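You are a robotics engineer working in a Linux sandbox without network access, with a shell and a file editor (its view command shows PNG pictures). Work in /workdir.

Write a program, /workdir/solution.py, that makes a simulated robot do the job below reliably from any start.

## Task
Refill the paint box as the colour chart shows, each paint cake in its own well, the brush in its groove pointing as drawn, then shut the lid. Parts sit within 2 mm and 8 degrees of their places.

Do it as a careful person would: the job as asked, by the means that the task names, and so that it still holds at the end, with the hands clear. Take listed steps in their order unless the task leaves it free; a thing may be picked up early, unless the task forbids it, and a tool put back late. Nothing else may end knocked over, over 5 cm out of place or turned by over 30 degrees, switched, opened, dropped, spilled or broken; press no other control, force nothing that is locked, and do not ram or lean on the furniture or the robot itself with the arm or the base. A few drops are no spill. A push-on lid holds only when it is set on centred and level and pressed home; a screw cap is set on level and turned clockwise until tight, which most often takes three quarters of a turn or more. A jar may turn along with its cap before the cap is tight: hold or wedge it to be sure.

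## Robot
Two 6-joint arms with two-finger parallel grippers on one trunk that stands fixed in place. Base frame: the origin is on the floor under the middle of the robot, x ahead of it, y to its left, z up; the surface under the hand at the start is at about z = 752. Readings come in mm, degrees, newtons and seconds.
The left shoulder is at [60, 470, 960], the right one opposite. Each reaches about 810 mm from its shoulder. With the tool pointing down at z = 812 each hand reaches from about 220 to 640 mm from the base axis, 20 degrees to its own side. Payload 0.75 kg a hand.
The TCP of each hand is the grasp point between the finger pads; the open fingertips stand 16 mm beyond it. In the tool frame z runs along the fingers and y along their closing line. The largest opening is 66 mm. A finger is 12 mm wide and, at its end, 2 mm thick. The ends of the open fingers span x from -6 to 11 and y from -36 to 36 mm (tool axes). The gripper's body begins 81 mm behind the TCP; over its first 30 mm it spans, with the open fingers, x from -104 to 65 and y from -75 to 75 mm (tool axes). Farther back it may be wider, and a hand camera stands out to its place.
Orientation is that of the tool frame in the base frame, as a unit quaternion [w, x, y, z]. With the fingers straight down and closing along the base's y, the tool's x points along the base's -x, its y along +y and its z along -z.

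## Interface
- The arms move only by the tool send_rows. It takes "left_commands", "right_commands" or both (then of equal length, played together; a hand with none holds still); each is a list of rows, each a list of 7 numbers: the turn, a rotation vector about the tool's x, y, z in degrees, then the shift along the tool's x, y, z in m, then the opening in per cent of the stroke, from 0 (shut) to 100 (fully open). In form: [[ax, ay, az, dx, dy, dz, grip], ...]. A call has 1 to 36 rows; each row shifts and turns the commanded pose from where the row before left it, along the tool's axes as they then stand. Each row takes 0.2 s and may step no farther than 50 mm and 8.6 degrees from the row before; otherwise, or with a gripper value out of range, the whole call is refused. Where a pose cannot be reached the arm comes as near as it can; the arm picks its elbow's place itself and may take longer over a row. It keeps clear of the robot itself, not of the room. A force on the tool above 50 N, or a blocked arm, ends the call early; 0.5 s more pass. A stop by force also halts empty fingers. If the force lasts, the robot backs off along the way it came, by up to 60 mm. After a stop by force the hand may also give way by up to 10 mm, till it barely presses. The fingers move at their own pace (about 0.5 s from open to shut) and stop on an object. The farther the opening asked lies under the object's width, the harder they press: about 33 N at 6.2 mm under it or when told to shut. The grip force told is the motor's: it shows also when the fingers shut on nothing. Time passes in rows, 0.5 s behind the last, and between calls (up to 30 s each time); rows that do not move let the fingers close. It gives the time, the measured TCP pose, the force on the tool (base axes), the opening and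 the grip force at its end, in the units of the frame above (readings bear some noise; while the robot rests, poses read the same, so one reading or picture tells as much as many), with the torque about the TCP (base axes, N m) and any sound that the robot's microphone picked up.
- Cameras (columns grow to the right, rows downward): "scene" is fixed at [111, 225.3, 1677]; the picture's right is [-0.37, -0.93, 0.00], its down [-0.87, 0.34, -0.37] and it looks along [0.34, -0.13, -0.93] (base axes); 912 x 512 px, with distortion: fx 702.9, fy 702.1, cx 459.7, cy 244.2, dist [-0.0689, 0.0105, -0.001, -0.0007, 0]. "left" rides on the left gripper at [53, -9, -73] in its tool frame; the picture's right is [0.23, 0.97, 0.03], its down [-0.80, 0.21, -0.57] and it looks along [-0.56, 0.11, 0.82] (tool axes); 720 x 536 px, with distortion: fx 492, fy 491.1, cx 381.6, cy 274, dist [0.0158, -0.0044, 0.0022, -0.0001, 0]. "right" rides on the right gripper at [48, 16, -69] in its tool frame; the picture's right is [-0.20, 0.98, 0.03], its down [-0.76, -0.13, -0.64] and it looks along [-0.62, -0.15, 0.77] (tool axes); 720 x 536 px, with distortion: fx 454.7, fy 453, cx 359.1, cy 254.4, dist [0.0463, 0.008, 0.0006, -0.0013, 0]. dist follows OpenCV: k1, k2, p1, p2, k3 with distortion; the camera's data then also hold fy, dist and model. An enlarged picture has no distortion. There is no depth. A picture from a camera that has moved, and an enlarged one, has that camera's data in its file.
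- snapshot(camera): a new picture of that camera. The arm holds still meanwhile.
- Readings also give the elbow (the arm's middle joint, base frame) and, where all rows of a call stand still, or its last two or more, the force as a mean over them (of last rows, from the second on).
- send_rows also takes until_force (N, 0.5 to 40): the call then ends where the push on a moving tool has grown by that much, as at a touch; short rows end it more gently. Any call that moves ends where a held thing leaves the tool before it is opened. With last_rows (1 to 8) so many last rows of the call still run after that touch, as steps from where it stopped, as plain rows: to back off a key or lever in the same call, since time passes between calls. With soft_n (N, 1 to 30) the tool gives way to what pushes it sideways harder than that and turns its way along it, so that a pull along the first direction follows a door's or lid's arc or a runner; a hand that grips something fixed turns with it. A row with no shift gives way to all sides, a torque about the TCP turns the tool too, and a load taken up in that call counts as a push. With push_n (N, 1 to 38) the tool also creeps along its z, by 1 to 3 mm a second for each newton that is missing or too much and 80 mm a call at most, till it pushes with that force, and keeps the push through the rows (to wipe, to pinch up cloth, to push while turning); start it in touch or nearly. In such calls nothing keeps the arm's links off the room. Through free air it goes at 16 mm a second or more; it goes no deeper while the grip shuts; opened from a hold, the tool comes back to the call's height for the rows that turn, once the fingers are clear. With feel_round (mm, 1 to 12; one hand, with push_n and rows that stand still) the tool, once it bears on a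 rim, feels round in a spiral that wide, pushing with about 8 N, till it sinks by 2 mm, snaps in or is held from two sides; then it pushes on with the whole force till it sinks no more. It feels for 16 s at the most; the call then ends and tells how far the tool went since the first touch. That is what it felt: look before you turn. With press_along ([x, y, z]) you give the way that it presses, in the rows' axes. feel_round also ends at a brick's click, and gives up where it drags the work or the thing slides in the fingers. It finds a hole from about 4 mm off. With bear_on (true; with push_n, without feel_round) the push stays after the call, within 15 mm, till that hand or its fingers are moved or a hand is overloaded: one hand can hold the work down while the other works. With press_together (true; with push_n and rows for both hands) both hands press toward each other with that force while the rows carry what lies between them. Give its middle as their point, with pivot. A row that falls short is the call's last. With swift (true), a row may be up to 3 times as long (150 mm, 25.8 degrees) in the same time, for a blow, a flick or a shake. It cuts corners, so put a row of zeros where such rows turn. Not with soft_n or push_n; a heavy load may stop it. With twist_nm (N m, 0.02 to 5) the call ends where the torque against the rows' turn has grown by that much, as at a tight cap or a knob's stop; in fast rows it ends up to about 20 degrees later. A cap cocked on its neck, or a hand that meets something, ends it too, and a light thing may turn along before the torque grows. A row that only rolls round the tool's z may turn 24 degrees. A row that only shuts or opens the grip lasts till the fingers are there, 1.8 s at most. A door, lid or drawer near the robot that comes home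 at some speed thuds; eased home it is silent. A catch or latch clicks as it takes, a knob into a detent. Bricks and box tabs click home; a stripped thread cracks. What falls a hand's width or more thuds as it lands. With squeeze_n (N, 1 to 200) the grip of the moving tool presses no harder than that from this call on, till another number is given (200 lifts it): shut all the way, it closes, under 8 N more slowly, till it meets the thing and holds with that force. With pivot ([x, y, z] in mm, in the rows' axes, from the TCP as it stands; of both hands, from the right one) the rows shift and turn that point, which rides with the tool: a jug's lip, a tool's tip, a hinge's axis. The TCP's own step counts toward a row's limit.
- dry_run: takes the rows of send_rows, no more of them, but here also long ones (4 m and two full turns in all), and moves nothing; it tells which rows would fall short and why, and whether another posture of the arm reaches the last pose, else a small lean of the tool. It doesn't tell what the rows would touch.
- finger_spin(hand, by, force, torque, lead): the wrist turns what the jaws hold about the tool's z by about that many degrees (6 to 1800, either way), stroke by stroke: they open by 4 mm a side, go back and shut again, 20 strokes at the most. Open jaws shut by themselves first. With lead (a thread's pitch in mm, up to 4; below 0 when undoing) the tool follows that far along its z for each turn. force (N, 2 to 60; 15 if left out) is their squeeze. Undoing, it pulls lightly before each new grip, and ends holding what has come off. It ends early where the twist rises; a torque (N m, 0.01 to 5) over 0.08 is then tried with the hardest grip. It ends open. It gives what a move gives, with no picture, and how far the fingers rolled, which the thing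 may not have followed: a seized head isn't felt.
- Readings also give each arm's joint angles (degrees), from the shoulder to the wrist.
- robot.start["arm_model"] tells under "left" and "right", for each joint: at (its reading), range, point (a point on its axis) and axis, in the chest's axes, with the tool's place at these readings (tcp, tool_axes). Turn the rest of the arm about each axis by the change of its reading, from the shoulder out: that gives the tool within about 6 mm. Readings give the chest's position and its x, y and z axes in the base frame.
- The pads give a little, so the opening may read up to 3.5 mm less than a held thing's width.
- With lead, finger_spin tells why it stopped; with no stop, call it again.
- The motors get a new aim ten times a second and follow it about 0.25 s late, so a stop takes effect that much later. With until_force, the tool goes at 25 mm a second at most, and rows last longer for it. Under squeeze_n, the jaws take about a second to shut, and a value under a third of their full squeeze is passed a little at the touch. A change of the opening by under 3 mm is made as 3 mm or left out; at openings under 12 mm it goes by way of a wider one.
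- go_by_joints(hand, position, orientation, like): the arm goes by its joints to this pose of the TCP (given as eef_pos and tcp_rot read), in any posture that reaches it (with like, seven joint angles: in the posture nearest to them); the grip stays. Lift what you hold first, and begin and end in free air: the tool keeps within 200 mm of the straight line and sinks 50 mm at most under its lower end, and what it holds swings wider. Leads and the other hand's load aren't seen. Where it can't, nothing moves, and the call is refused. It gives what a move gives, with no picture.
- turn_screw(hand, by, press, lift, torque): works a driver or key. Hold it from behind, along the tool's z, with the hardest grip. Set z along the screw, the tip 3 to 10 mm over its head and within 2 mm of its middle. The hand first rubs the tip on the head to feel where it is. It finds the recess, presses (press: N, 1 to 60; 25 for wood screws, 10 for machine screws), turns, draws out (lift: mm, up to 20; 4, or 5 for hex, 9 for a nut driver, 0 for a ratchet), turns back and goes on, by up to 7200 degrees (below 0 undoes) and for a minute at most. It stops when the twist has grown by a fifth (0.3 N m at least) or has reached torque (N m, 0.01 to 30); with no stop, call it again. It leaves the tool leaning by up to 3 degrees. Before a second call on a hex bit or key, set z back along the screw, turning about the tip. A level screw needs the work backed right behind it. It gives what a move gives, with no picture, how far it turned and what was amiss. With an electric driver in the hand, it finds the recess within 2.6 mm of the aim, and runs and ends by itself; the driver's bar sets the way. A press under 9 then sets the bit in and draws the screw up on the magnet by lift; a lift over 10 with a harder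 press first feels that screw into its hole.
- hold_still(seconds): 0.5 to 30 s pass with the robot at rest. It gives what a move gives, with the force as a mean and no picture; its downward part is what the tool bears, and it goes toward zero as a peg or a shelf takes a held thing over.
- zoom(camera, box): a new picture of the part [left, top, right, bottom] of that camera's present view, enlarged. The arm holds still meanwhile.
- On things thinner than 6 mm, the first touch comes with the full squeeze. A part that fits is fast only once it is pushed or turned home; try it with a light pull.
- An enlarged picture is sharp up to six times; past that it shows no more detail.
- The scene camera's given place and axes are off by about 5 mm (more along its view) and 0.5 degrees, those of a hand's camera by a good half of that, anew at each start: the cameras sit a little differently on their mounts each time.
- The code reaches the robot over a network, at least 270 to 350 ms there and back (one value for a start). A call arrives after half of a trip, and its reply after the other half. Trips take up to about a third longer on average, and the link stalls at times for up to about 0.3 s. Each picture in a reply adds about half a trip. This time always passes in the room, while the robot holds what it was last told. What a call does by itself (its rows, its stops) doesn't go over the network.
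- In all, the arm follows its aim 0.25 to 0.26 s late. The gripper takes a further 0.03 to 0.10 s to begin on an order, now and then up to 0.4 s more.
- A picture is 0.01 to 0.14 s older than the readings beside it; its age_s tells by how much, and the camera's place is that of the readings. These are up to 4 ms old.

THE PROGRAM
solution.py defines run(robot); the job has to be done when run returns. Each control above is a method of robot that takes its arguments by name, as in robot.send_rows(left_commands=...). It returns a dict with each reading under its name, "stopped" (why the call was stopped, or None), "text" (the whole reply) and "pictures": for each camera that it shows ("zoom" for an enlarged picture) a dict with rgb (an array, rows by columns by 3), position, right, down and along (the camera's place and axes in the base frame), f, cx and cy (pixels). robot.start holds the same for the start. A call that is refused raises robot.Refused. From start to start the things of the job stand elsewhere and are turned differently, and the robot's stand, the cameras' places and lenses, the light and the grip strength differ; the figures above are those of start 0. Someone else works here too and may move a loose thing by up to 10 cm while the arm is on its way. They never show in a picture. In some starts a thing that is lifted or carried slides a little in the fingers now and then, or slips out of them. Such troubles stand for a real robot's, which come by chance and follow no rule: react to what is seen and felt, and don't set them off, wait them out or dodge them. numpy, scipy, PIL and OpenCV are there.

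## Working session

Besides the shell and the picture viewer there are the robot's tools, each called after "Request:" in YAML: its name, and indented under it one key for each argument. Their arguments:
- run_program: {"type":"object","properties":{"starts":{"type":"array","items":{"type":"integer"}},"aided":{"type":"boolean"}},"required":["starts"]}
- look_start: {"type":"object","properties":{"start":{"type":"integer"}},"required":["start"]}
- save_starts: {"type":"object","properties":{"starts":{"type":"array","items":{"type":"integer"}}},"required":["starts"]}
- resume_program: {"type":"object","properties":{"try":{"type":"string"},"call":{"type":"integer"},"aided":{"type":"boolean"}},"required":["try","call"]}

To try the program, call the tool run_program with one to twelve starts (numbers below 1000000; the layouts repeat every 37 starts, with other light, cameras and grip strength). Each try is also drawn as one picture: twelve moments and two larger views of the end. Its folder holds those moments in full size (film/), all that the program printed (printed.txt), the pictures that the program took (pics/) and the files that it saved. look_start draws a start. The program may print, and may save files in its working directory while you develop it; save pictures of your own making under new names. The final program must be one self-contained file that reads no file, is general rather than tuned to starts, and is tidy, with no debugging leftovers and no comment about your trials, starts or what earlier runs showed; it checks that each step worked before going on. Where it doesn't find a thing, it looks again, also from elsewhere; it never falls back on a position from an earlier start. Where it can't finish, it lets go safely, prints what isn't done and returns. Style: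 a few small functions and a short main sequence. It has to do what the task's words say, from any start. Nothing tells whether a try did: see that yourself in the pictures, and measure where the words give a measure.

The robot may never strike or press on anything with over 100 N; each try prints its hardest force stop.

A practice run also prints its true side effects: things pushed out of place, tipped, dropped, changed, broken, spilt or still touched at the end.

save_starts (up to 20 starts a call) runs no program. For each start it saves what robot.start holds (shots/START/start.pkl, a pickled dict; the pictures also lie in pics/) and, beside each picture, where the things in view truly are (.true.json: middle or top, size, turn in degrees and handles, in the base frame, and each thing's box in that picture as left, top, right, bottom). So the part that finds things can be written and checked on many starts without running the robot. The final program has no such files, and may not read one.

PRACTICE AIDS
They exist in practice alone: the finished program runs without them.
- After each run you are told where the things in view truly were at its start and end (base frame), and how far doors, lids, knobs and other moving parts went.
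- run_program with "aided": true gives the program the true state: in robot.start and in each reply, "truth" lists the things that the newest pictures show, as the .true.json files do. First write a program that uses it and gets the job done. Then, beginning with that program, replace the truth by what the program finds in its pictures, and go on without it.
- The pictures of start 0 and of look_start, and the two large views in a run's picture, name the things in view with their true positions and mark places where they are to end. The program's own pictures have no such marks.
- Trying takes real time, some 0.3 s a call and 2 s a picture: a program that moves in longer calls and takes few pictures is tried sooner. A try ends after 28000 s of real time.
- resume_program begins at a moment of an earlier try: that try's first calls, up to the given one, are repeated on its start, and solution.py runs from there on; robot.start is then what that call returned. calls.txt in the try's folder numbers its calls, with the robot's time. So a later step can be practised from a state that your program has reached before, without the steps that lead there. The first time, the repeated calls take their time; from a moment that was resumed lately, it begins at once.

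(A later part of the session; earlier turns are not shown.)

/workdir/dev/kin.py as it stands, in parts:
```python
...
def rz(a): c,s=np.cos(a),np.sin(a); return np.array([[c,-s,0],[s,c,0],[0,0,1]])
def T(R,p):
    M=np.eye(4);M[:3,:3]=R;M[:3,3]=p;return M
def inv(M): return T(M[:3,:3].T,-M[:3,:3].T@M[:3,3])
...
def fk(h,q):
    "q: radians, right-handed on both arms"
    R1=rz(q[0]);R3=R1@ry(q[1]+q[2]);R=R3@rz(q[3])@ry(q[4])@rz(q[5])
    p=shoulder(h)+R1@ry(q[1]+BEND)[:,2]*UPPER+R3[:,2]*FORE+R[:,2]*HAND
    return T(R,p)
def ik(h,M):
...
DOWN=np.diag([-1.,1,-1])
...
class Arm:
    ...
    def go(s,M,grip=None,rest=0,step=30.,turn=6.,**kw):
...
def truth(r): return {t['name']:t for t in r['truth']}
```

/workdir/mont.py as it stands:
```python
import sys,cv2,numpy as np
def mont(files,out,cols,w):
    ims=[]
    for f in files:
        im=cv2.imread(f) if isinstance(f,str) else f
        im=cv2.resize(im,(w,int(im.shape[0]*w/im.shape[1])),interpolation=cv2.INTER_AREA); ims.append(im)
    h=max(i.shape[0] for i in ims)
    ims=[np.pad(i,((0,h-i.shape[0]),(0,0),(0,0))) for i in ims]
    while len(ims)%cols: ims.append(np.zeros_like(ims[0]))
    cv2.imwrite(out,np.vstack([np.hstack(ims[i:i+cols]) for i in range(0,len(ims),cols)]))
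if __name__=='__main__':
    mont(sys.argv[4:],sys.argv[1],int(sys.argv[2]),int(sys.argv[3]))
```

Request:
run_program:
  starts: [0]
  aided: true

```text
start 0: the program ran to its end; ended at 66 s after 43 calls; force stops 0; side effects: none; picture: runs/005_start0/film.png
truly, at the start (base frame, mm): watercolour paint box middle [426.0, 161.0, 760.0], turned 90.0 degrees; light green paint cake middle [401.0, -178.0, 755.0], turned 24.0 degrees; white paint cake middle [497.0, -190.0, 755.0], turned 103.0 degrees; dark green paint cake middle [459.0, 47.0, 755.0], turned 137.0 degrees; yellow paint cake middle [505.0, -104.0, 755.0], turned -171.0 degrees; ochre paint cake middle [440.0, -68.0, 755.0], turned -35.0 degrees; scarlet paint cake middle [468.0, -31.0, 755.0], turned -170.0 degrees; light brown paint cake middle [560.0, -160.0, 755.0], turned -20.0 degrees; crimson paint cake middle [469.0, -147.0, 755.0], turned -115.0 degrees; dark brown paint cake middle [397.0, 37.0, 755.0], turned 93.0 degrees; bright blue paint cake middle [425.0, -25.0, 755.0], turned 43.0 degrees; black paint cake middle [394.0, -83.0, 755.0], turned 33.0 degrees; dark blue paint cake middle [560.0, -97.0, 755.0], turned 78.0 degrees; pocket paintbrush middle [435.0, 306.0, 754.0], turned 12.0 degrees; paint box lid middle [499.0, 161.0, 805.0], turned to 122.0 degrees (shut 0.0, open 122.0); colour chart middle [643.0, 163.0, 887.0], turned -88.0 degrees
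truly, at the end (base frame, mm): watercolour paint box middle [426.0, 161.0, 760.0], turned 90.0 degrees; light green paint cake middle [401.0, -178.0, 755.0], turned 24.0 degrees; white paint cake middle [497.0, -190.0, 755.0], turned 103.0 degrees; dark green paint cake middle [459.0, 47.0, 755.0], turned 137.0 degrees; yellow paint cake middle [505.0, -104.0, 755.0], turned -171.0 degrees; ochre paint cake middle [440.0, -68.0, 755.0], turned -35.0 degrees; scarlet paint cake middle [468.0, -31.0, 755.0], turned -170.0 degrees; light brown paint cake middle [560.0, -160.0, 755.0], turned -20.0 degrees; crimson paint cake middle [469.0, -147.0, 755.0], turned -115.0 degrees; dark brown paint cake middle [397.0, 37.0, 755.0], turned 93.0 degrees; bright blue paint cake middle [425.0, -25.0, 755.0], turned 43.0 degrees; black paint cake middle [394.0, -83.0, 755.0], turned 33.0 degrees; dark blue paint cake middle [560.0, -97.0, 755.0], turned 78.0 degrees; pocket paintbrush middle [435.0, 306.0, 754.0], turned 12.0 degrees; paint box lid middle [499.0, 161.0, 805.0], turned to 122.0 degrees (shut 0.0, open 122.0); colour chart middle [643.0, 163.0, 887.0], turned -88.0 degrees
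truly, parts that move: paint box lid turns from 0 (shut) to 122 (open) degrees: 122 at the start, 122 to 122 on the way, 122 at the end
[-0.23  0.21  0.44 -0.19 -0.79 -0.06] [1.5 2.1 3.9] [-6.1, 4.4, 0.7]
[ 0.23  0.31  0.17 -0.21 -0.23  0.49] [-0.3 -1.2  3.1] [-5.9, 3.9, 1.4]
[ 0.13  0.07  0.66 -0.44 -0.53  0.33] [ 1.6 -0.6  3. ] [-5.3, 2.6, 1.3]
[-0.39 -1.35  0.67  0.12 -0.14 -0.69] [ 2.   2.1 -8.2] [7.3, -5.5, -3.8]
[-0.23 -1.5   0.93  0.05 -0.26 -0.03] [ 1.7  0.8 -8.1] [7.3, -5.3, -3.6]
[-0.39  0.43 -0.52  0.09  0.01 -0.66] [0.7 3.6 1.4] [-5.4, 6.6, 1.0]
[ 0.39 -1.03  0.21 -0.18  0.03  0.46] [-2.  -1.7 -7.5] [6.2, -6.4, -2.1]
[ 0.28  0.46  0.15 -0.18  0.1   0.55] [ 0.9 -2.9  4.3] [0.9, -1.1, 2.1]
[-0.03  0.22 -0.12 -0.27 -0.09 -0.05] [0.4 1.1 1.3] [-6.1, 4.6, 0.7]
[ 0.06 -1.11  0.53 -0.13 -0.3   0.46] [ 0.1 -0.2 -6.4] [4.9, -4.8, -1.9]
[ 0.14  0.01  0.98 -0.17 -0.5   0.46] [ 2.9 -3.5  4.4] [1.5, -1.5, 2.3]
[ 0.28 -1.12 -0.38 -0.22  0.02 -0.43] [ -4.    1.5 -10.8] [-0.2, 0.0, -3.3]
[ 0.06 -0.86 -0.28 -0.05  0.33 -0.49] [-1.6  1.  -8.3] [5.1, -3.8, -2.2]
[ 0.54  0.36 -0.45 -0.38  0.11  0.05] [-3.3 -1.4  0.8] [-6.3, 5.3, 0.3]
[-0.16  0.05 -0.11 -0.27 -0.04 -0.19] [ 1.   2.1 -0.1] [-5.5, 5.6, 1.9]
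[ 0.32 -1.07  0.47 -0.36 -0.06  0.7 ] [-1.1 -1.1 -6.6] [6.2, -5.9, -2.0]
100 65.9 0.0
60 39.9 0.0
40 26.0 0.0
20 13.0 0.1
0 0.0 25.1
```

```bash
cd /workdir; ls runs/005_start0/pics/*left.png | tr '\n' ' '; python3 mont.py v/a.jpg 3 640 $(ls runs/005_start0/pics/*left.png | sed -n '3,5p;9p;12p;16p;20,22p')
```

```text
runs/005_start0/pics/000_left.png runs/005_start0/pics/002_left.png runs/005_start0/pics/005_left.png runs/005_start0/pics/007_left.png runs/005_start0/pics/010_left.png runs/005_start0/pics/012_left.png runs/005_start0/pics/014_left.png runs/005_start0/pics/017_left.png runs/005_start0/pics/019_left.png runs/005_start0/pics/021_left.png runs/005_start0/pics/024_left.png runs/005_start0/pics/026_left.png runs/005_start0/pics/029_left.png runs/005_start0/pics/031_left.png runs/005_start0/pics/034_left.png runs/005_start0/pics/037_left.png runs/005_start0/pics/039_left.png runs/005_start0/pics/043_left.png runs/005_start0/pics/045_left.png runs/005_start0/pics/048_left.png runs/005_start0/pics/050_left.png runs/005_start0/pics/052_left.png 
```

View /workdir/v/a.jpg

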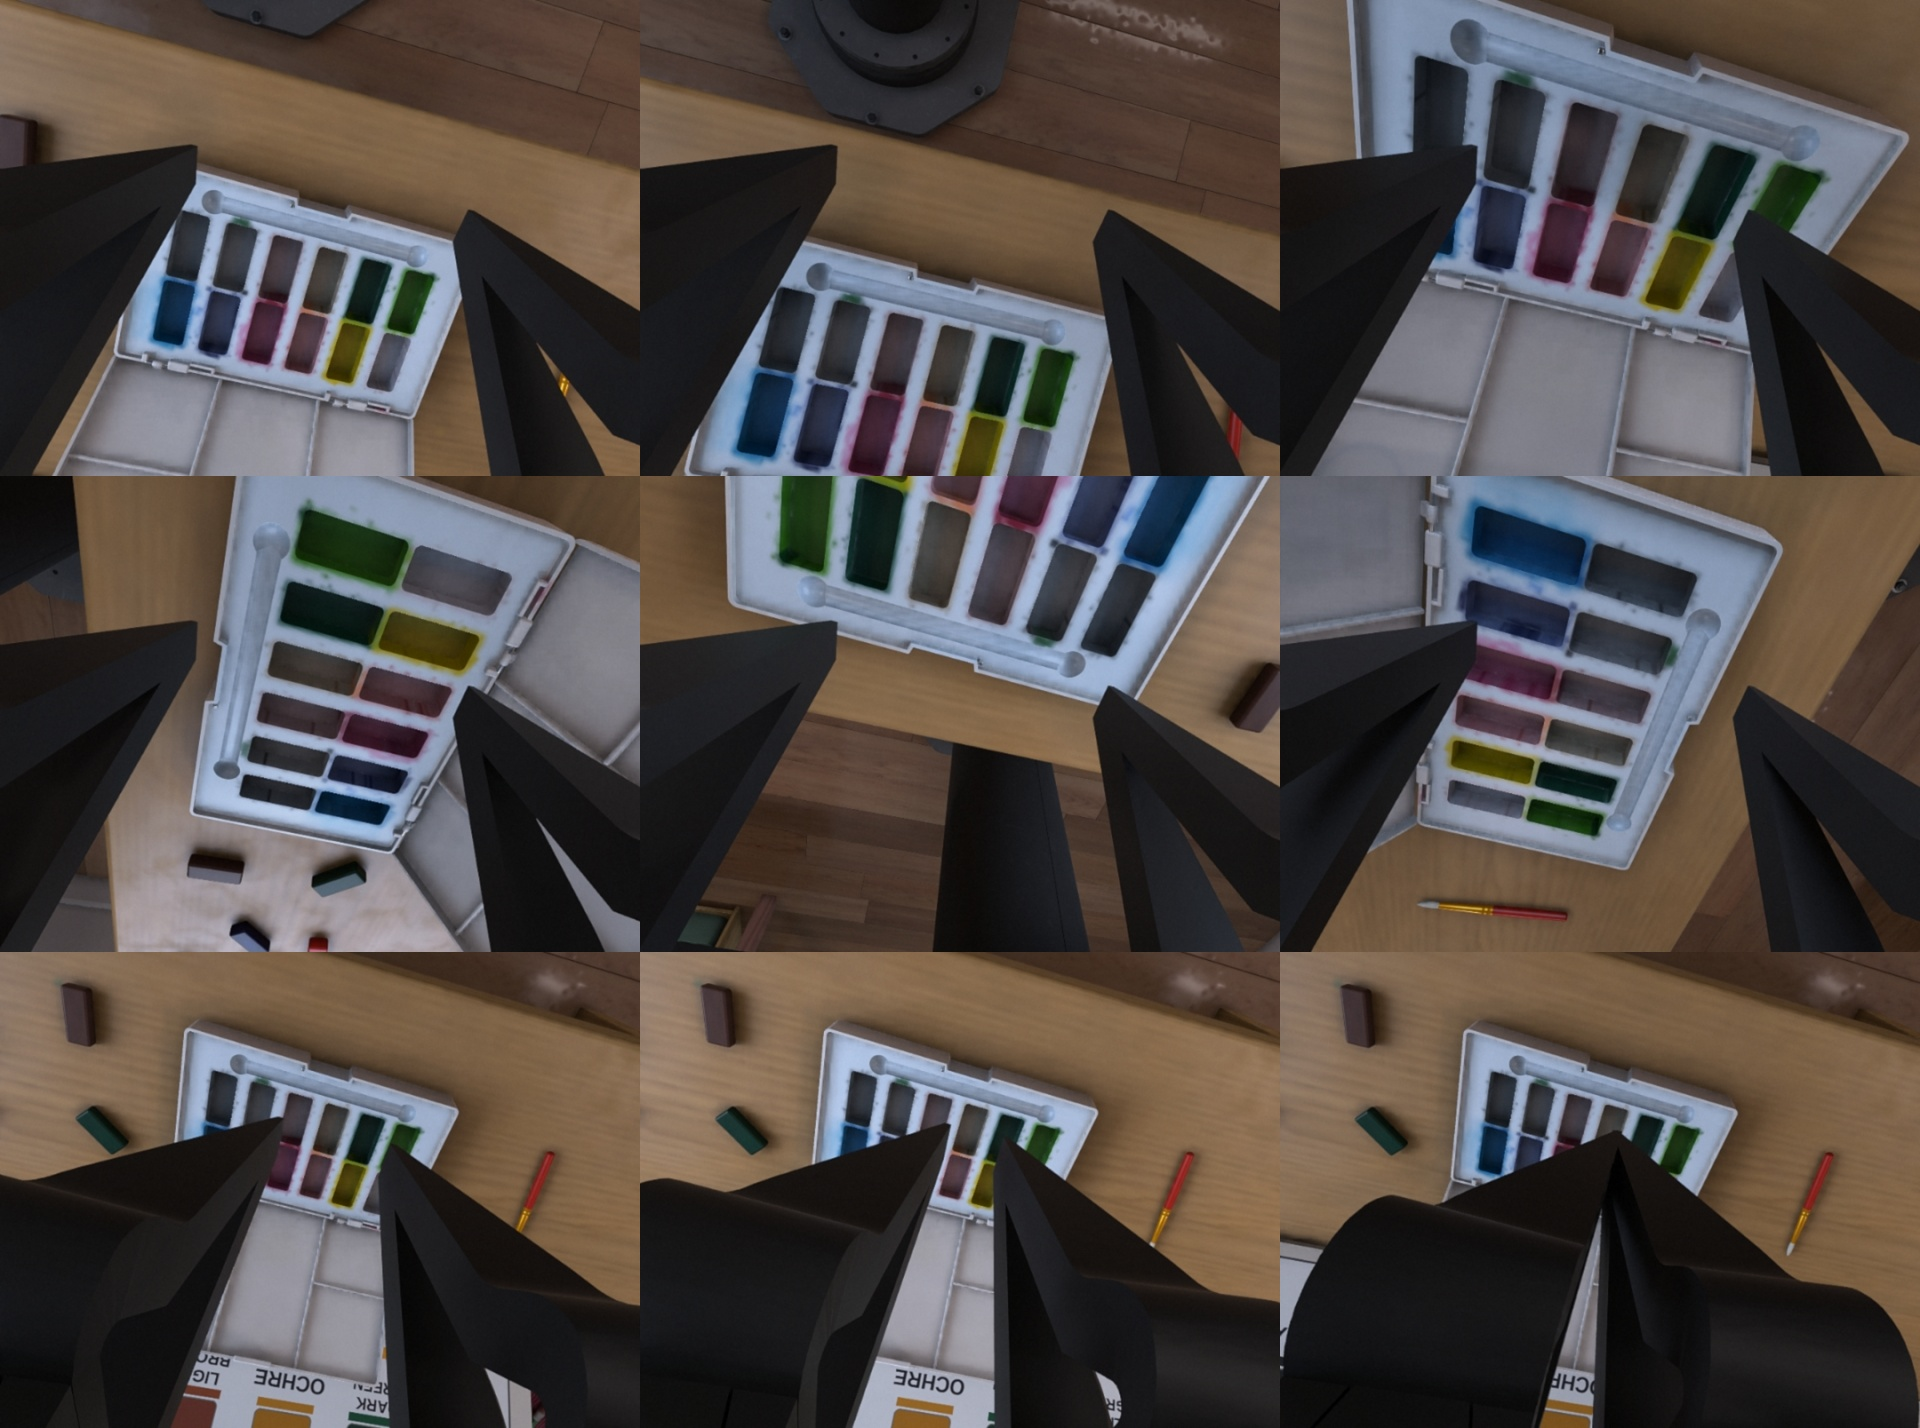

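View /workdir/runs/005_start0/film.png

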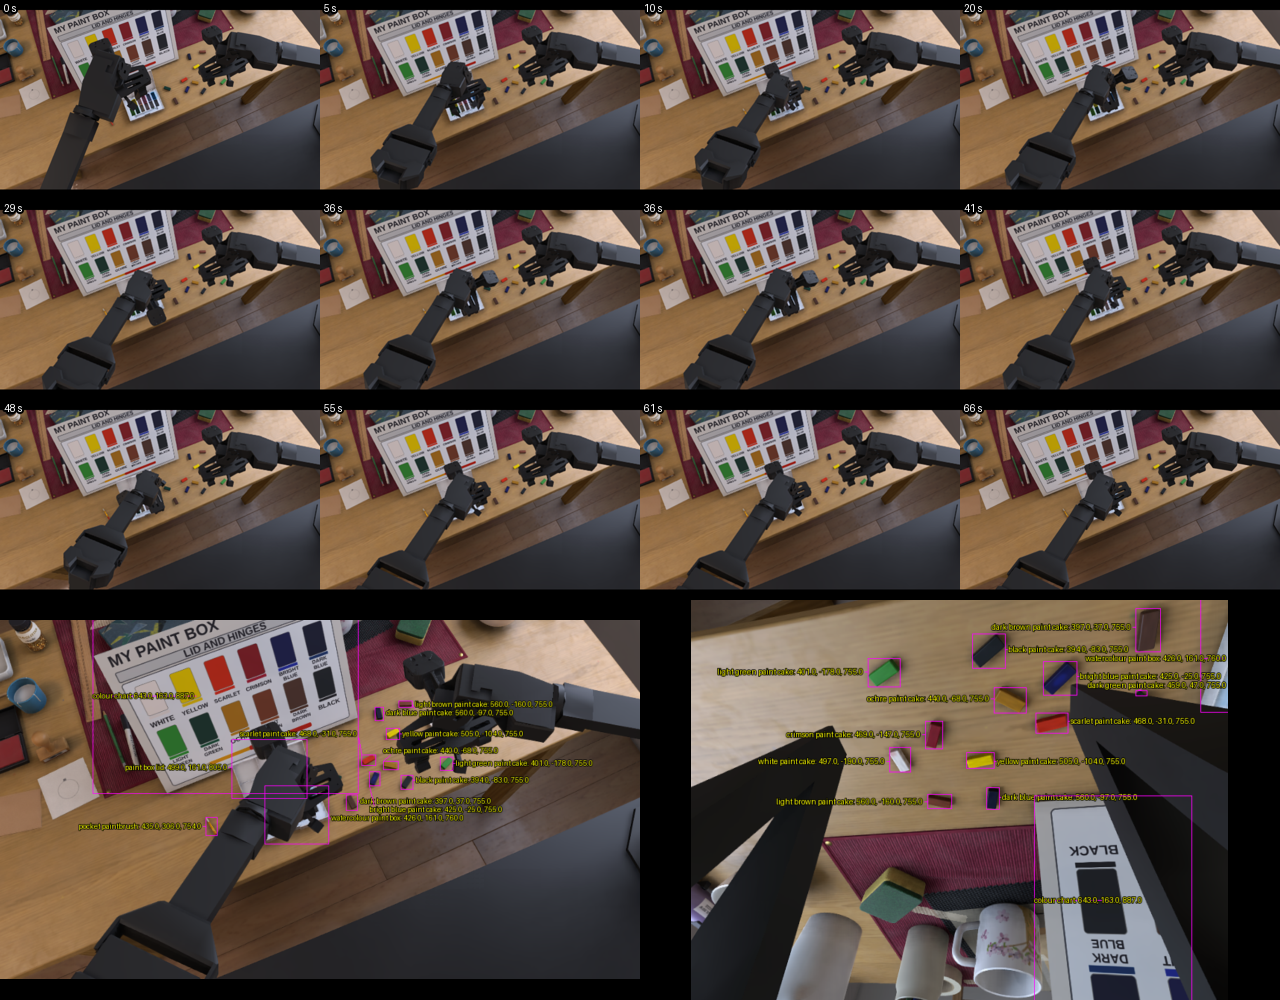

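```bash
cd /workdir; cat > dev/cam.py <<'E'
import numpy as np, cv2, json
from kin import *
def campose(p): return T(Rot.from_matrix(np.c_[p['right'],p['down'],p['along']]).as_matrix(),p['position'])
def Kof(p): return np.array([[p['f'],0,p['cx']],[0,p.get('fy',p['f']),p['cy']],[0,0,1.]])
def proj(p,X):
    "X in camera frame"
    x=X[...,0]/X[...,2];y=X[...,1]/X[...,2]
    if 'dist' in p:
        k1,k2,p1,p2,k3=p['dist'];r2=np.minimum(x*x+y*y,2);f=1+k1*r2+k2*r2*r2
        x,y=x*f+2*p1*x*y+p2*(r2+2*x*x),y*f+p1*(r2+2*y*y)+2*p2*x*y
    return np.stack([x*p['f']+p['cx'],y*p.get('fy',p['f'])+p['cy']],-1)
def app(M,X): return X@M[:3,:3].T+M[:3,3]
def ortho(p,M,xr,yr,res,z=0,interp=cv2.INTER_CUBIC):
    xs=np.arange(xr[0],xr[1],1/res);ys=np.arange(yr[1],yr[0],-1/res)
    G=np.stack(list(np.meshgrid(xs,ys))+[np.full((len(ys),len(xs)),z)],-1)
    uv=proj(p,app(M,G)).astype(np.float32)
    return cv2.remap(p['rgb'],uv[...,0],uv[...,1],interp),G,uv
def load(f):
    p=json.load(open(f[:-4]+'.json'));p={k:(np.array(v) if isinstance(v,list) else v) for k,v in p.items()};p['rgb']=cv2.imread(f)[...,::-1].copy();return p
def save(f,im): cv2.imwrite(f,np.clip(im,0,255).astype(np.uint8)[...,::-1] if im.ndim==3 else np.clip(im,0,255).astype(np.uint8))
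def vec2T(v): return T(Rot.from_rotvec(v[:3]).as_matrix(),v[3:6])
def T2vec(M): return np.r_[Rot.from_matrix(M[:3,:3]).as_rotvec(),M[:3,3]]
E
cat > t2.py <<'E'
import sys;sys.path.insert(0,'/workdir/dev')
from cam import *
from mont import mont
import pickle
np.set_printoptions(precision=2,suppress=True,linewidth=200)
shots,log=pickle.load(open('runs/005_start0/data.pkl','rb'))
B=T(rz(-np.pi/2),[426,161,765])
ims=[]
for p,l in shots[:17]:
    M=inv(campose(p))@B
    o,G,uv=ortho(p,M,(-90,90),(-65,65),3)
    o=o.copy();cv2.rectangle(o,(60,int(195-44.5*3)),(480,int(195+44.5*3)),(255,0,0),1)
    ims.append(o[...,::-1])
mont(ims[:16],'v/a.jpg',4,480)
E
python3 t2.py
```

```text
(no output)
```

View /workdir/v/a.jpg

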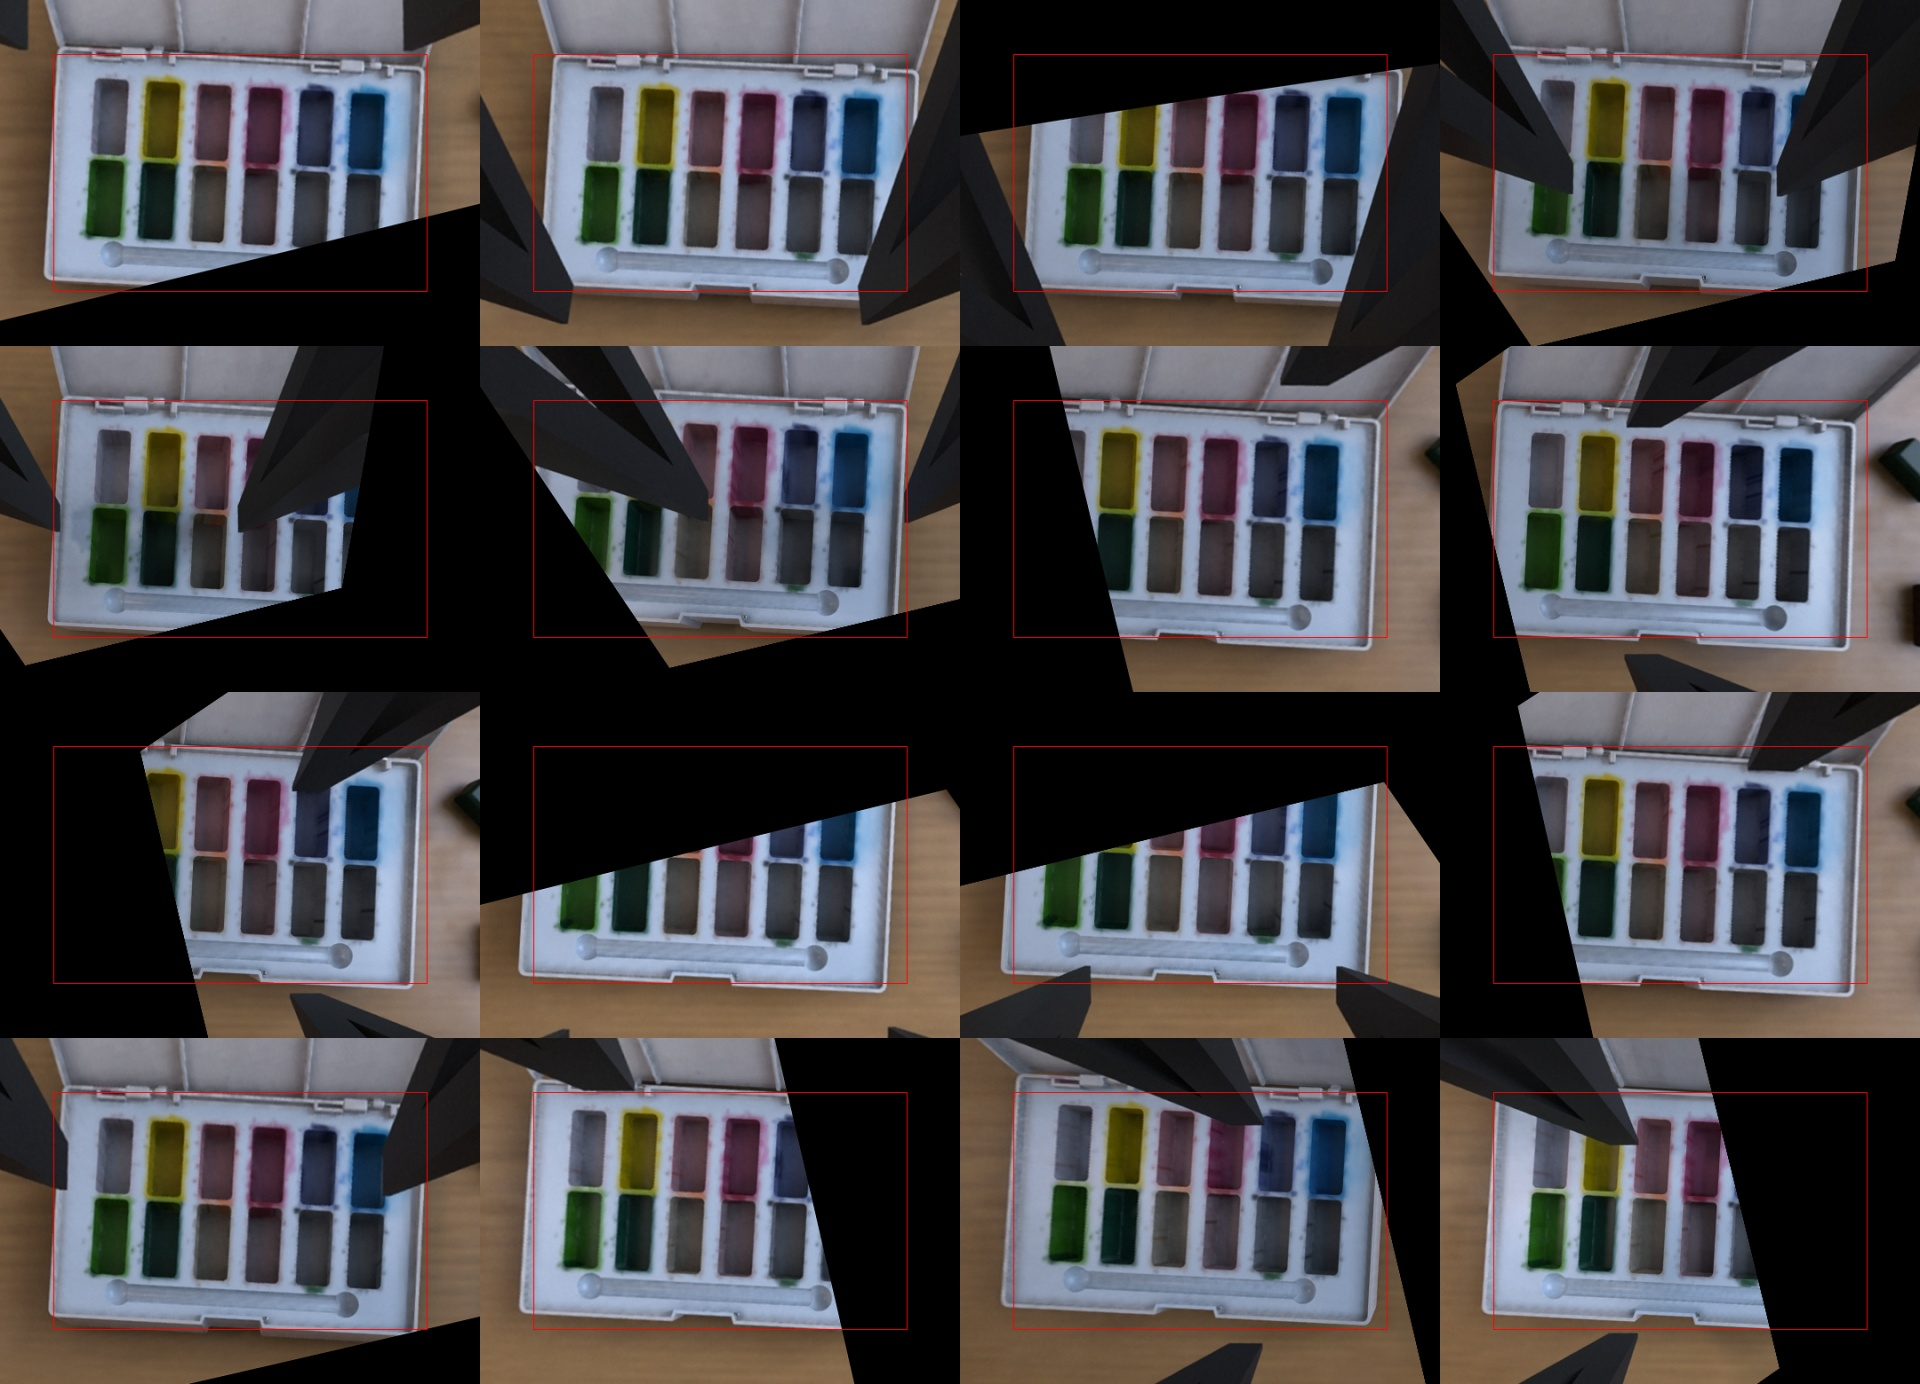

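```bash
cd /workdir; cat > t3.py <<'E'
import sys;sys.path.insert(0,'/workdir/dev')
from cam import *
from mont import mont
from scipy.optimize import least_squares
from scipy.ndimage import map_coordinates, gaussian_filter1d
import pickle
np.set_printoptions(precision=2,suppress=True,linewidth=200)
shots,log=pickle.load(open('runs/005_start0/data.pkl','rb'))
shots=shots[:17]
B=T(rz(-np.pi/2-np.radians(2.5)),[423.5,164,765])
# edges: per well x0,x1,y0,y1
W=np.array([[ -48+19.2*c-6.3,-48+19.2*c+6.3,y-14,y+14] for y in (21.5,-9) for c in range(6)])
def samples(W):
    P=[];N=[];I=[]
    for i,(a,b,c,d) in enumerate(W):
        for y in np.linspace(c+3,d-3,10):
            P+=[(a,y,0),(b,y,0)];N+=[(-1,0,0),(1,0,0)];I+=[4*i,4*i+1]
        for x in np.linspace(a+3,b-3,5):
            P+=[(x,c,0),(x,d,0)];N+=[(0,-1,0),(0,1,0)];I+=[4*i+2,4*i+3]
    return np.array(P),np.array(N,float),np.array(I)
fm=np.max([cv2.GaussianBlur(p['rgb'],(0,0),1.5).max(2) for p,_ in shots],0)<62
fm=cv2.dilate(fm.astype(np.uint8),np.ones((15,15)))>0
def measure(p,M,P,N,r):
    g=cv2.GaussianBlur(p['rgb'].astype(np.float32).mean(2),(0,0),0.7)
    t=np.arange(-r,r+.01,0.1)
    uv=proj(p,app(M,P[:,None]+N[:,None]*t[None,:,None]))
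    v=map_coordinates(g,[uv[...,1],uv[...,0]],order=3,cval=0)
    ok=(uv[...,0].min(1)>3)&(uv[...,0].max(1)<716)&(uv[...,1].min(1)>3)&(uv[...,1].max(1)<532)&(map_coordinates(fm*1.,[uv[...,1],uv[...,0]],order=0).max(1)==0)
    d=gaussian_filter1d(v,1.5,axis=1,order=1);k=d.argmax(1);ok&=(k>0)&(k<len(t)-1)&(d.max(1)>1)
    k=np.clip(k,1,len(t)-2);i=np.arange(len(k));a,b,c=d[i,k-1],d[i,k],d[i,k+1]
    off=t[k]+0.1*np.clip((a-c)/(2*(a-2*b+c)-1e-9),-1,1)
    X=app(M,P+N*off[:,None]);return X/X[:,2:],ok
def back(M,rays):
    Mi=inv(M);d=rays@Mi[:3,:3].T;return Mi[:3,3]+d*(-Mi[2,3]/d[:,2:])
Ms=[]
P,N,I=samples(W)
for p,l in shots:
    M=inv(campose(p))@B
    g=cv2.GaussianBlur(p['rgb'].astype(np.float32).mean(2),(0,0),1);g[fm]=np.nan
    best=(-1e9,)
    for dx in np.arange(-9,9):
        for dy in np.arange(-9,9):
            Q=P+[dx,dy,0];a=proj(p,app(M,Q+N*1.5));b=proj(p,app(M,Q-N*1.5))
            s=np.nanmean(map_coordinates(g,a.T[::-1],order=1,cval=np.nan)-map_coordinates(g,b.T[::-1],order=1,cval=np.nan))
            if s>best[0]: best=(s,dx,dy)
    M=M@T(np.eye(3),[best[1],best[2],0])
    for r in (2.5,1.5,1):
        rays,ok=measure(p,M,P,N,r)
        s=least_squares(lambda v:((back(M@vec2T(v),rays[ok])-P[ok])*N[ok]).sum(1),np.zeros(6),loss='cauchy',f_scale=0.25,x_scale=[.01]*3+[1]*3);M=M@vec2T(s.x)
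    Ms.append(M)
for it in range(8):
    P,N,I=samples(W);R=[];J=[]
    for k,(p,l) in enumerate(shots):
        M=Ms[k];rays,ok=measure(p,M,P,N,1.)
        s=least_squares(lambda v:((back(M@vec2T(v),rays[ok])-P[ok])*N[ok]).sum(1),np.zeros(6),loss='cauchy',f_scale=0.15,x_scale=[.01]*3+[1]*3);Ms[k]=M@vec2T(s.x)
        R+=list(s.fun);J+=list(I[ok])
    R=np.array(R);J=np.array(J)
    W=W+np.array([np.median(R[J==e]) for e in range(48)]).reshape(12,4)*[-1,1,-1,1]
    print(np.median(abs(R)))
print(np.c_[W,W[:,1]-W[:,0],W[:,3]-W[:,2],(W[:,0]+W[:,1])/2,(W[:,2]+W[:,3])/2,np.array([1.48*np.median(abs(R[J==e])) for e in range(48)]).reshape(12,4)])
for (p,l),M in zip(shots,Ms):
    Bk=campose(p)@M;print(Bk[:3,3],np.degrees(Rot.from_matrix(Bk[:3,:3]@rz(np.pi/2)).as_rotvec()),np.linalg.norm(M[:3,3]).round(1))
pickle.dump((Ms,W,fm),open('ba0.pkl','wb'))
O=[]
for (p,l),M in zip(shots,Ms):
    o,G,uv=ortho(p,M,(-76,76),(-50,52),10);o=o.astype(np.float32)
    m=cv2.remap((~fm).astype(np.uint8),uv[...,0],uv[...,1],0)>0;o[~m]=np.nan;O.append(o)
o=np.nanmedian(O,0)*1.5
for a,b,c,d in W: cv2.rectangle(o,(int((a+76)*10),int((52-c)*10)),(int((b+76)*10),int((52-d)*10)),(255,0,0),1)
save('v/a.jpg',np.nan_to_num(o))
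E
python3 t3.py
```

```text
0.12241763899283287
0.04497854771229015
0.04002465814803191
0.03644350649157957
0.034160038330760756
0.03254127220465719
0.03138692730380832
0.030259733534236943
[[-54.23 -41.45   7.3   35.75  12.77  28.46 -47.84  21.53   0.05   0.04   0.04   0.05]
 [-35.1  -22.29   7.29  35.79  12.82  28.51 -28.69  21.54   0.05   0.04   0.04   0.03]
 [-15.96  -3.17   7.31  35.81  12.79  28.49  -9.57  21.56   0.04   0.03   0.03   0.04]
 [  3.14  15.95   7.28  35.83  12.81  28.55   9.55  21.55   0.08   0.05   0.06   0.03]
 [ 22.3   35.12   7.3   35.78  12.82  28.49  28.71  21.54   0.04   0.03   0.05   0.06]
 [ 41.46  54.29   7.32  35.83  12.83  28.51  47.88  21.57   0.05   0.04   0.04   0.04]
 [-54.32 -41.42 -23.28   5.42  12.9   28.7  -47.87  -8.93   0.05   0.06   0.09   0.03]
 [-35.13 -22.09 -23.17   5.41  13.04  28.58 -28.61  -8.88   0.04   0.22   0.04   0.04]
 [-16.    -3.19 -23.14   5.39  12.81  28.53  -9.59  -8.87   0.06   0.04   0.04   0.03]
 [  3.18  15.95 -23.13   5.37  12.76  28.5    9.56  -8.88   0.08   0.05   0.04   0.05]
 [ 22.28  35.13 -23.1    5.42  12.85  28.52  28.7   -8.84   0.04   0.03   0.05   0.03]
 [ 41.45  54.28 -23.12   5.4   12.83  28.52  47.86  -8.86   0.05   0.04   0.04   0.03]]
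[422.55 162.83 766.57] [ 0.53  0.68 -3.06] 205.4
[420.65 157.74 765.51] [-0.63  0.84 -3.05] 187.2
[420.17 156.82 765.96] [-1.34  0.86 -2.78] 166.9
[424.05 161.68 763.61] [ 0.49  0.93 -3.07] 125.4
[422.88 162.66 763.49] [ 0.42  1.   -3.04] 110.6
[426.37 161.14 764.53] [ 0.49  0.92 -3.09] 124.6
[420.99 164.43 765.86] [ 1.22  0.99 -3.04] 176.7
[420.49 164.33 763.86] [ 1.07  1.02 -3.05] 145.0
[423.57 162.83 764.22] [ 1.19  0.93 -3.02] 114.9
[422.95 165.4  765.29] [ 0.93  0.79 -3.08] 172.1
[423.74 164.61 764.35] [ 0.93  0.67 -3.05] 135.6
[420.7  163.55 765.65] [ 1.18  0.95 -3.01] 176.3
[422.57 161.44 765.18] [ 0.48  0.81 -3.07] 183.5
[425.31 163.69 766.01] [ 0.1   0.25 -3.15] 186.0
[427.7  162.56 764.42] [ 0.32  0.52 -3.11] 143.5
[424.94 163.68 763.82] [ 0.18  0.48 -3.11] 108.0
[420.84 160.04 765.63] [ 0.6   0.83 -3.03] 233.8
```

View /workdir/v/a.jpg

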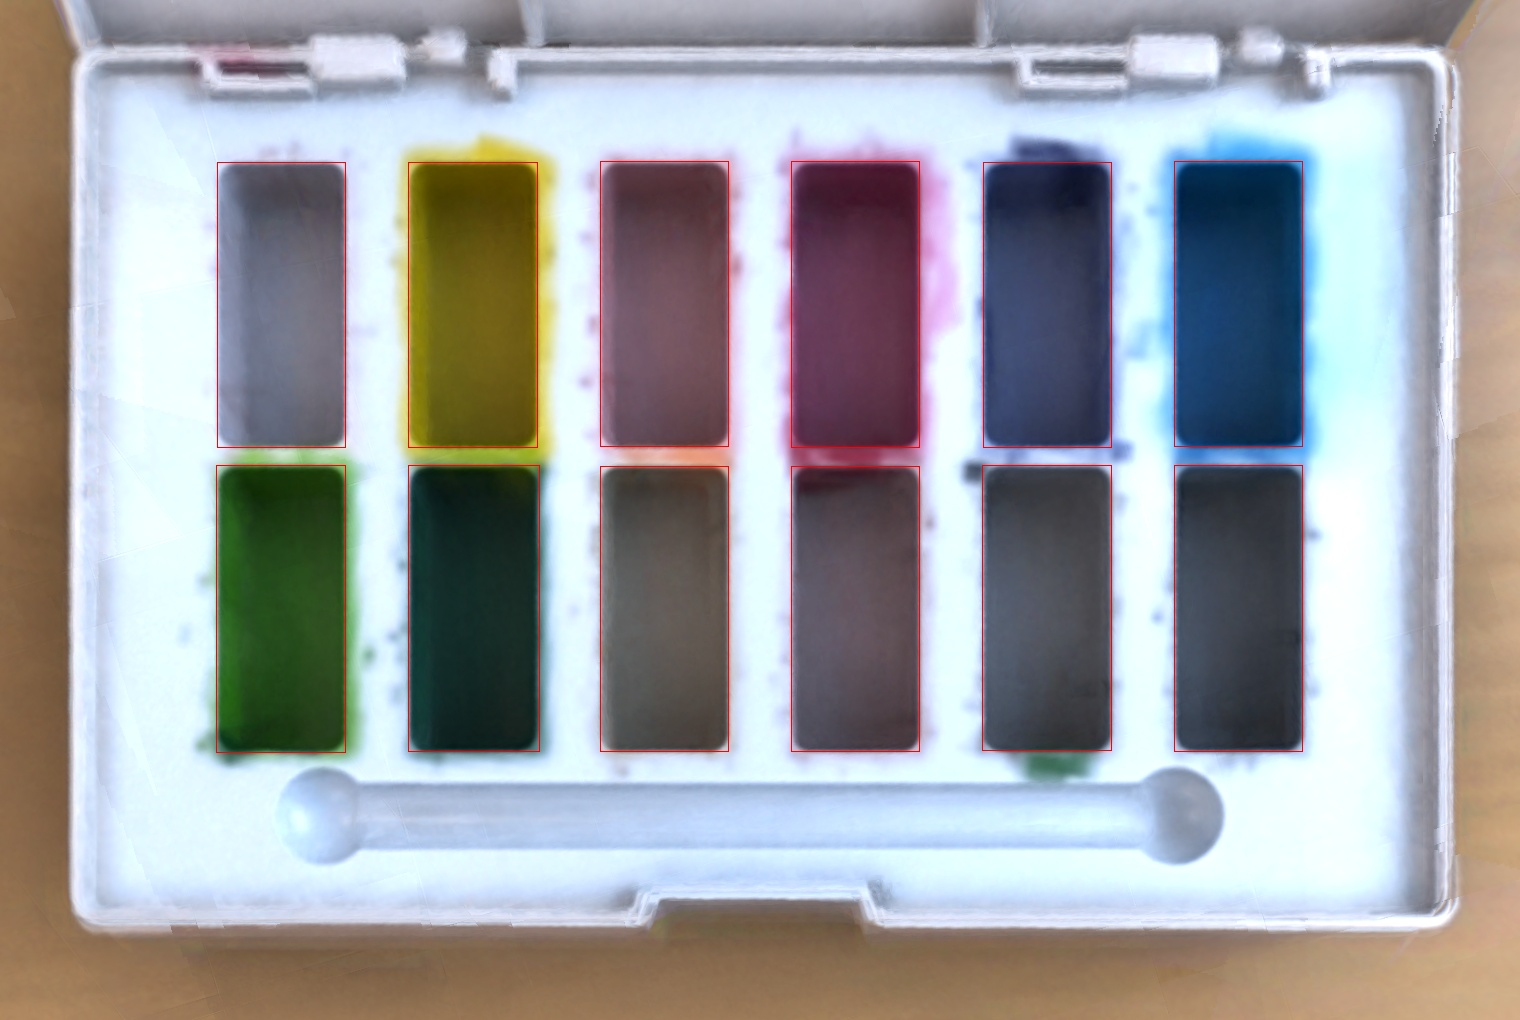

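```bash
cd /workdir; cat > solution.py <<'E'
import sys;sys.path.insert(0,'/workdir/dev')
from kin import *
import pickle
np.set_printoptions(precision=2,suppress=True,linewidth=200)
def run(robot):
    L=Arm(robot,'left');R=Arm(robot,'right')
    t=truth(robot.start);b=np.array(t['watercolour paint box']['centre'])
    D=[]
    L.go(T(rz(-np.pi/2)@DOWN,b+(-10,30,55)),rest=2)
    q=ik('left',L.cmd)
    for j,big,st in [(0,.8,.03),(1,1.6,.03),(2,1.5,.05),(3,1,.05),(4,1,.05),(5,1.5,.15)]:
        for d in [0,-big]+[-st]*12+[big/6]*7:
            q[j]+=np.radians(d);L.go(fk('left',q))
            D.append((j,q.copy(),L.log[-1][1],robot.snapshot(camera='left')['pictures']['left']))
    pickle.dump(D,open('data.pkl','wb'))
E
```

```text
(no output)
```

Request:
run_program:
  starts: [0]
  aided: true

```text
start 0: the program ran to its end; ended at 198 s after 253 calls; force stops 0; side effects: none; picture: runs/006_start0/film.png
truly, at the start (base frame, mm): watercolour paint box middle [426.0, 161.0, 760.0], turned 90.0 degrees; light green paint cake middle [401.0, -178.0, 755.0], turned 24.0 degrees; white paint cake middle [497.0, -190.0, 755.0], turned 103.0 degrees; dark green paint cake middle [459.0, 47.0, 755.0], turned 137.0 degrees; yellow paint cake middle [505.0, -104.0, 755.0], turned -171.0 degrees; ochre paint cake middle [440.0, -68.0, 755.0], turned -35.0 degrees; scarlet paint cake middle [468.0, -31.0, 755.0], turned -170.0 degrees; light brown paint cake middle [560.0, -160.0, 755.0], turned -20.0 degrees; crimson paint cake middle [469.0, -147.0, 755.0], turned -115.0 degrees; dark brown paint cake middle [397.0, 37.0, 755.0], turned 93.0 degrees; bright blue paint cake middle [425.0, -25.0, 755.0], turned 43.0 degrees; black paint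 cake middle [394.0, -83.0, 755.0], turned 33.0 degrees; dark blue paint cake middle [560.0, -97.0, 755.0], turned 78.0 degrees; pocket paintbrush middle [435.0, 306.0, 754.0], turned 12.0 degrees; paint box lid middle [499.0, 161.0, 805.0], turned to 122.0 degrees (shut 0.0, open 122.0); colour chart middle [643.0, 163.0, 887.0], turned -88.0 degrees
truly, at the end (base frame, mm): watercolour paint box middle [426.0, 161.0, 760.0], turned 90.0 degrees; light green paint cake middle [401.0, -178.0, 755.0], turned 24.0 degrees; white paint cake middle [497.0, -190.0, 755.0], turned 103.0 degrees; dark green paint cake middle [459.0, 47.0, 755.0], turned 137.0 degrees; yellow paint cake middle [505.0, -104.0, 755.0], turned -171.0 degrees; ochre paint cake middle [440.0, -68.0, 755.0], turned -35.0 degrees; scarlet paint cake middle [468.0, -31.0, 755.0], turned -170.0 degrees; light brown paint cake middle [560.0, -160.0, 755.0], turned -20.0 degrees; crimson paint cake middle [469.0, -147.0, 755.0], turned -115.0 degrees; dark brown paint cake middle [397.0, 37.0, 755.0], turned 93.0 degrees; bright blue paint cake middle [425.0, -25.0, 755.0], turned 43.0 degrees; black paint cake middle [394.0, -83.0, 755.0], turned 33.0 degrees; dark blue paint cake middle [560.0, -97.0, 755.0], turned 78.0 degrees; paint box lid middle [499.0, 161.0, 805.0], turned to 122.0 degrees (shut 0.0, open 122.0); colour chart middle [643.0, 163.0, 887.0], turned -88.0 degrees; felt pen middle [686.0, 410.0, 759.0], turned -90.0 degrees
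truly, parts that move: paint box lid turns from 0 (shut) to 122 (open) degrees: 122 at the start, 122 to 122 on the way, 122 at the end
```

Request:
save_starts:
  starts: [37,38,47,74,84,121]

```text
shots/37: start.pkl, pics/000_scene.true.json, pics/000_right.true.json, pics/000_left.true.json
shots/38: start.pkl, pics/000_scene.true.json, pics/000_right.true.json, pics/000_left.true.json
shots/47: start.pkl, pics/000_scene.true.json, pics/000_right.true.json, pics/000_left.true.json
shots/74: start.pkl, pics/000_scene.true.json, pics/000_right.true.json, pics/000_left.true.json
shots/84: start.pkl, pics/000_scene.true.json, pics/000_right.true.json, pics/000_left.true.json
shots/121: start.pkl, pics/000_scene.true.json, pics/000_right.true.json, pics/000_left.true.json
```

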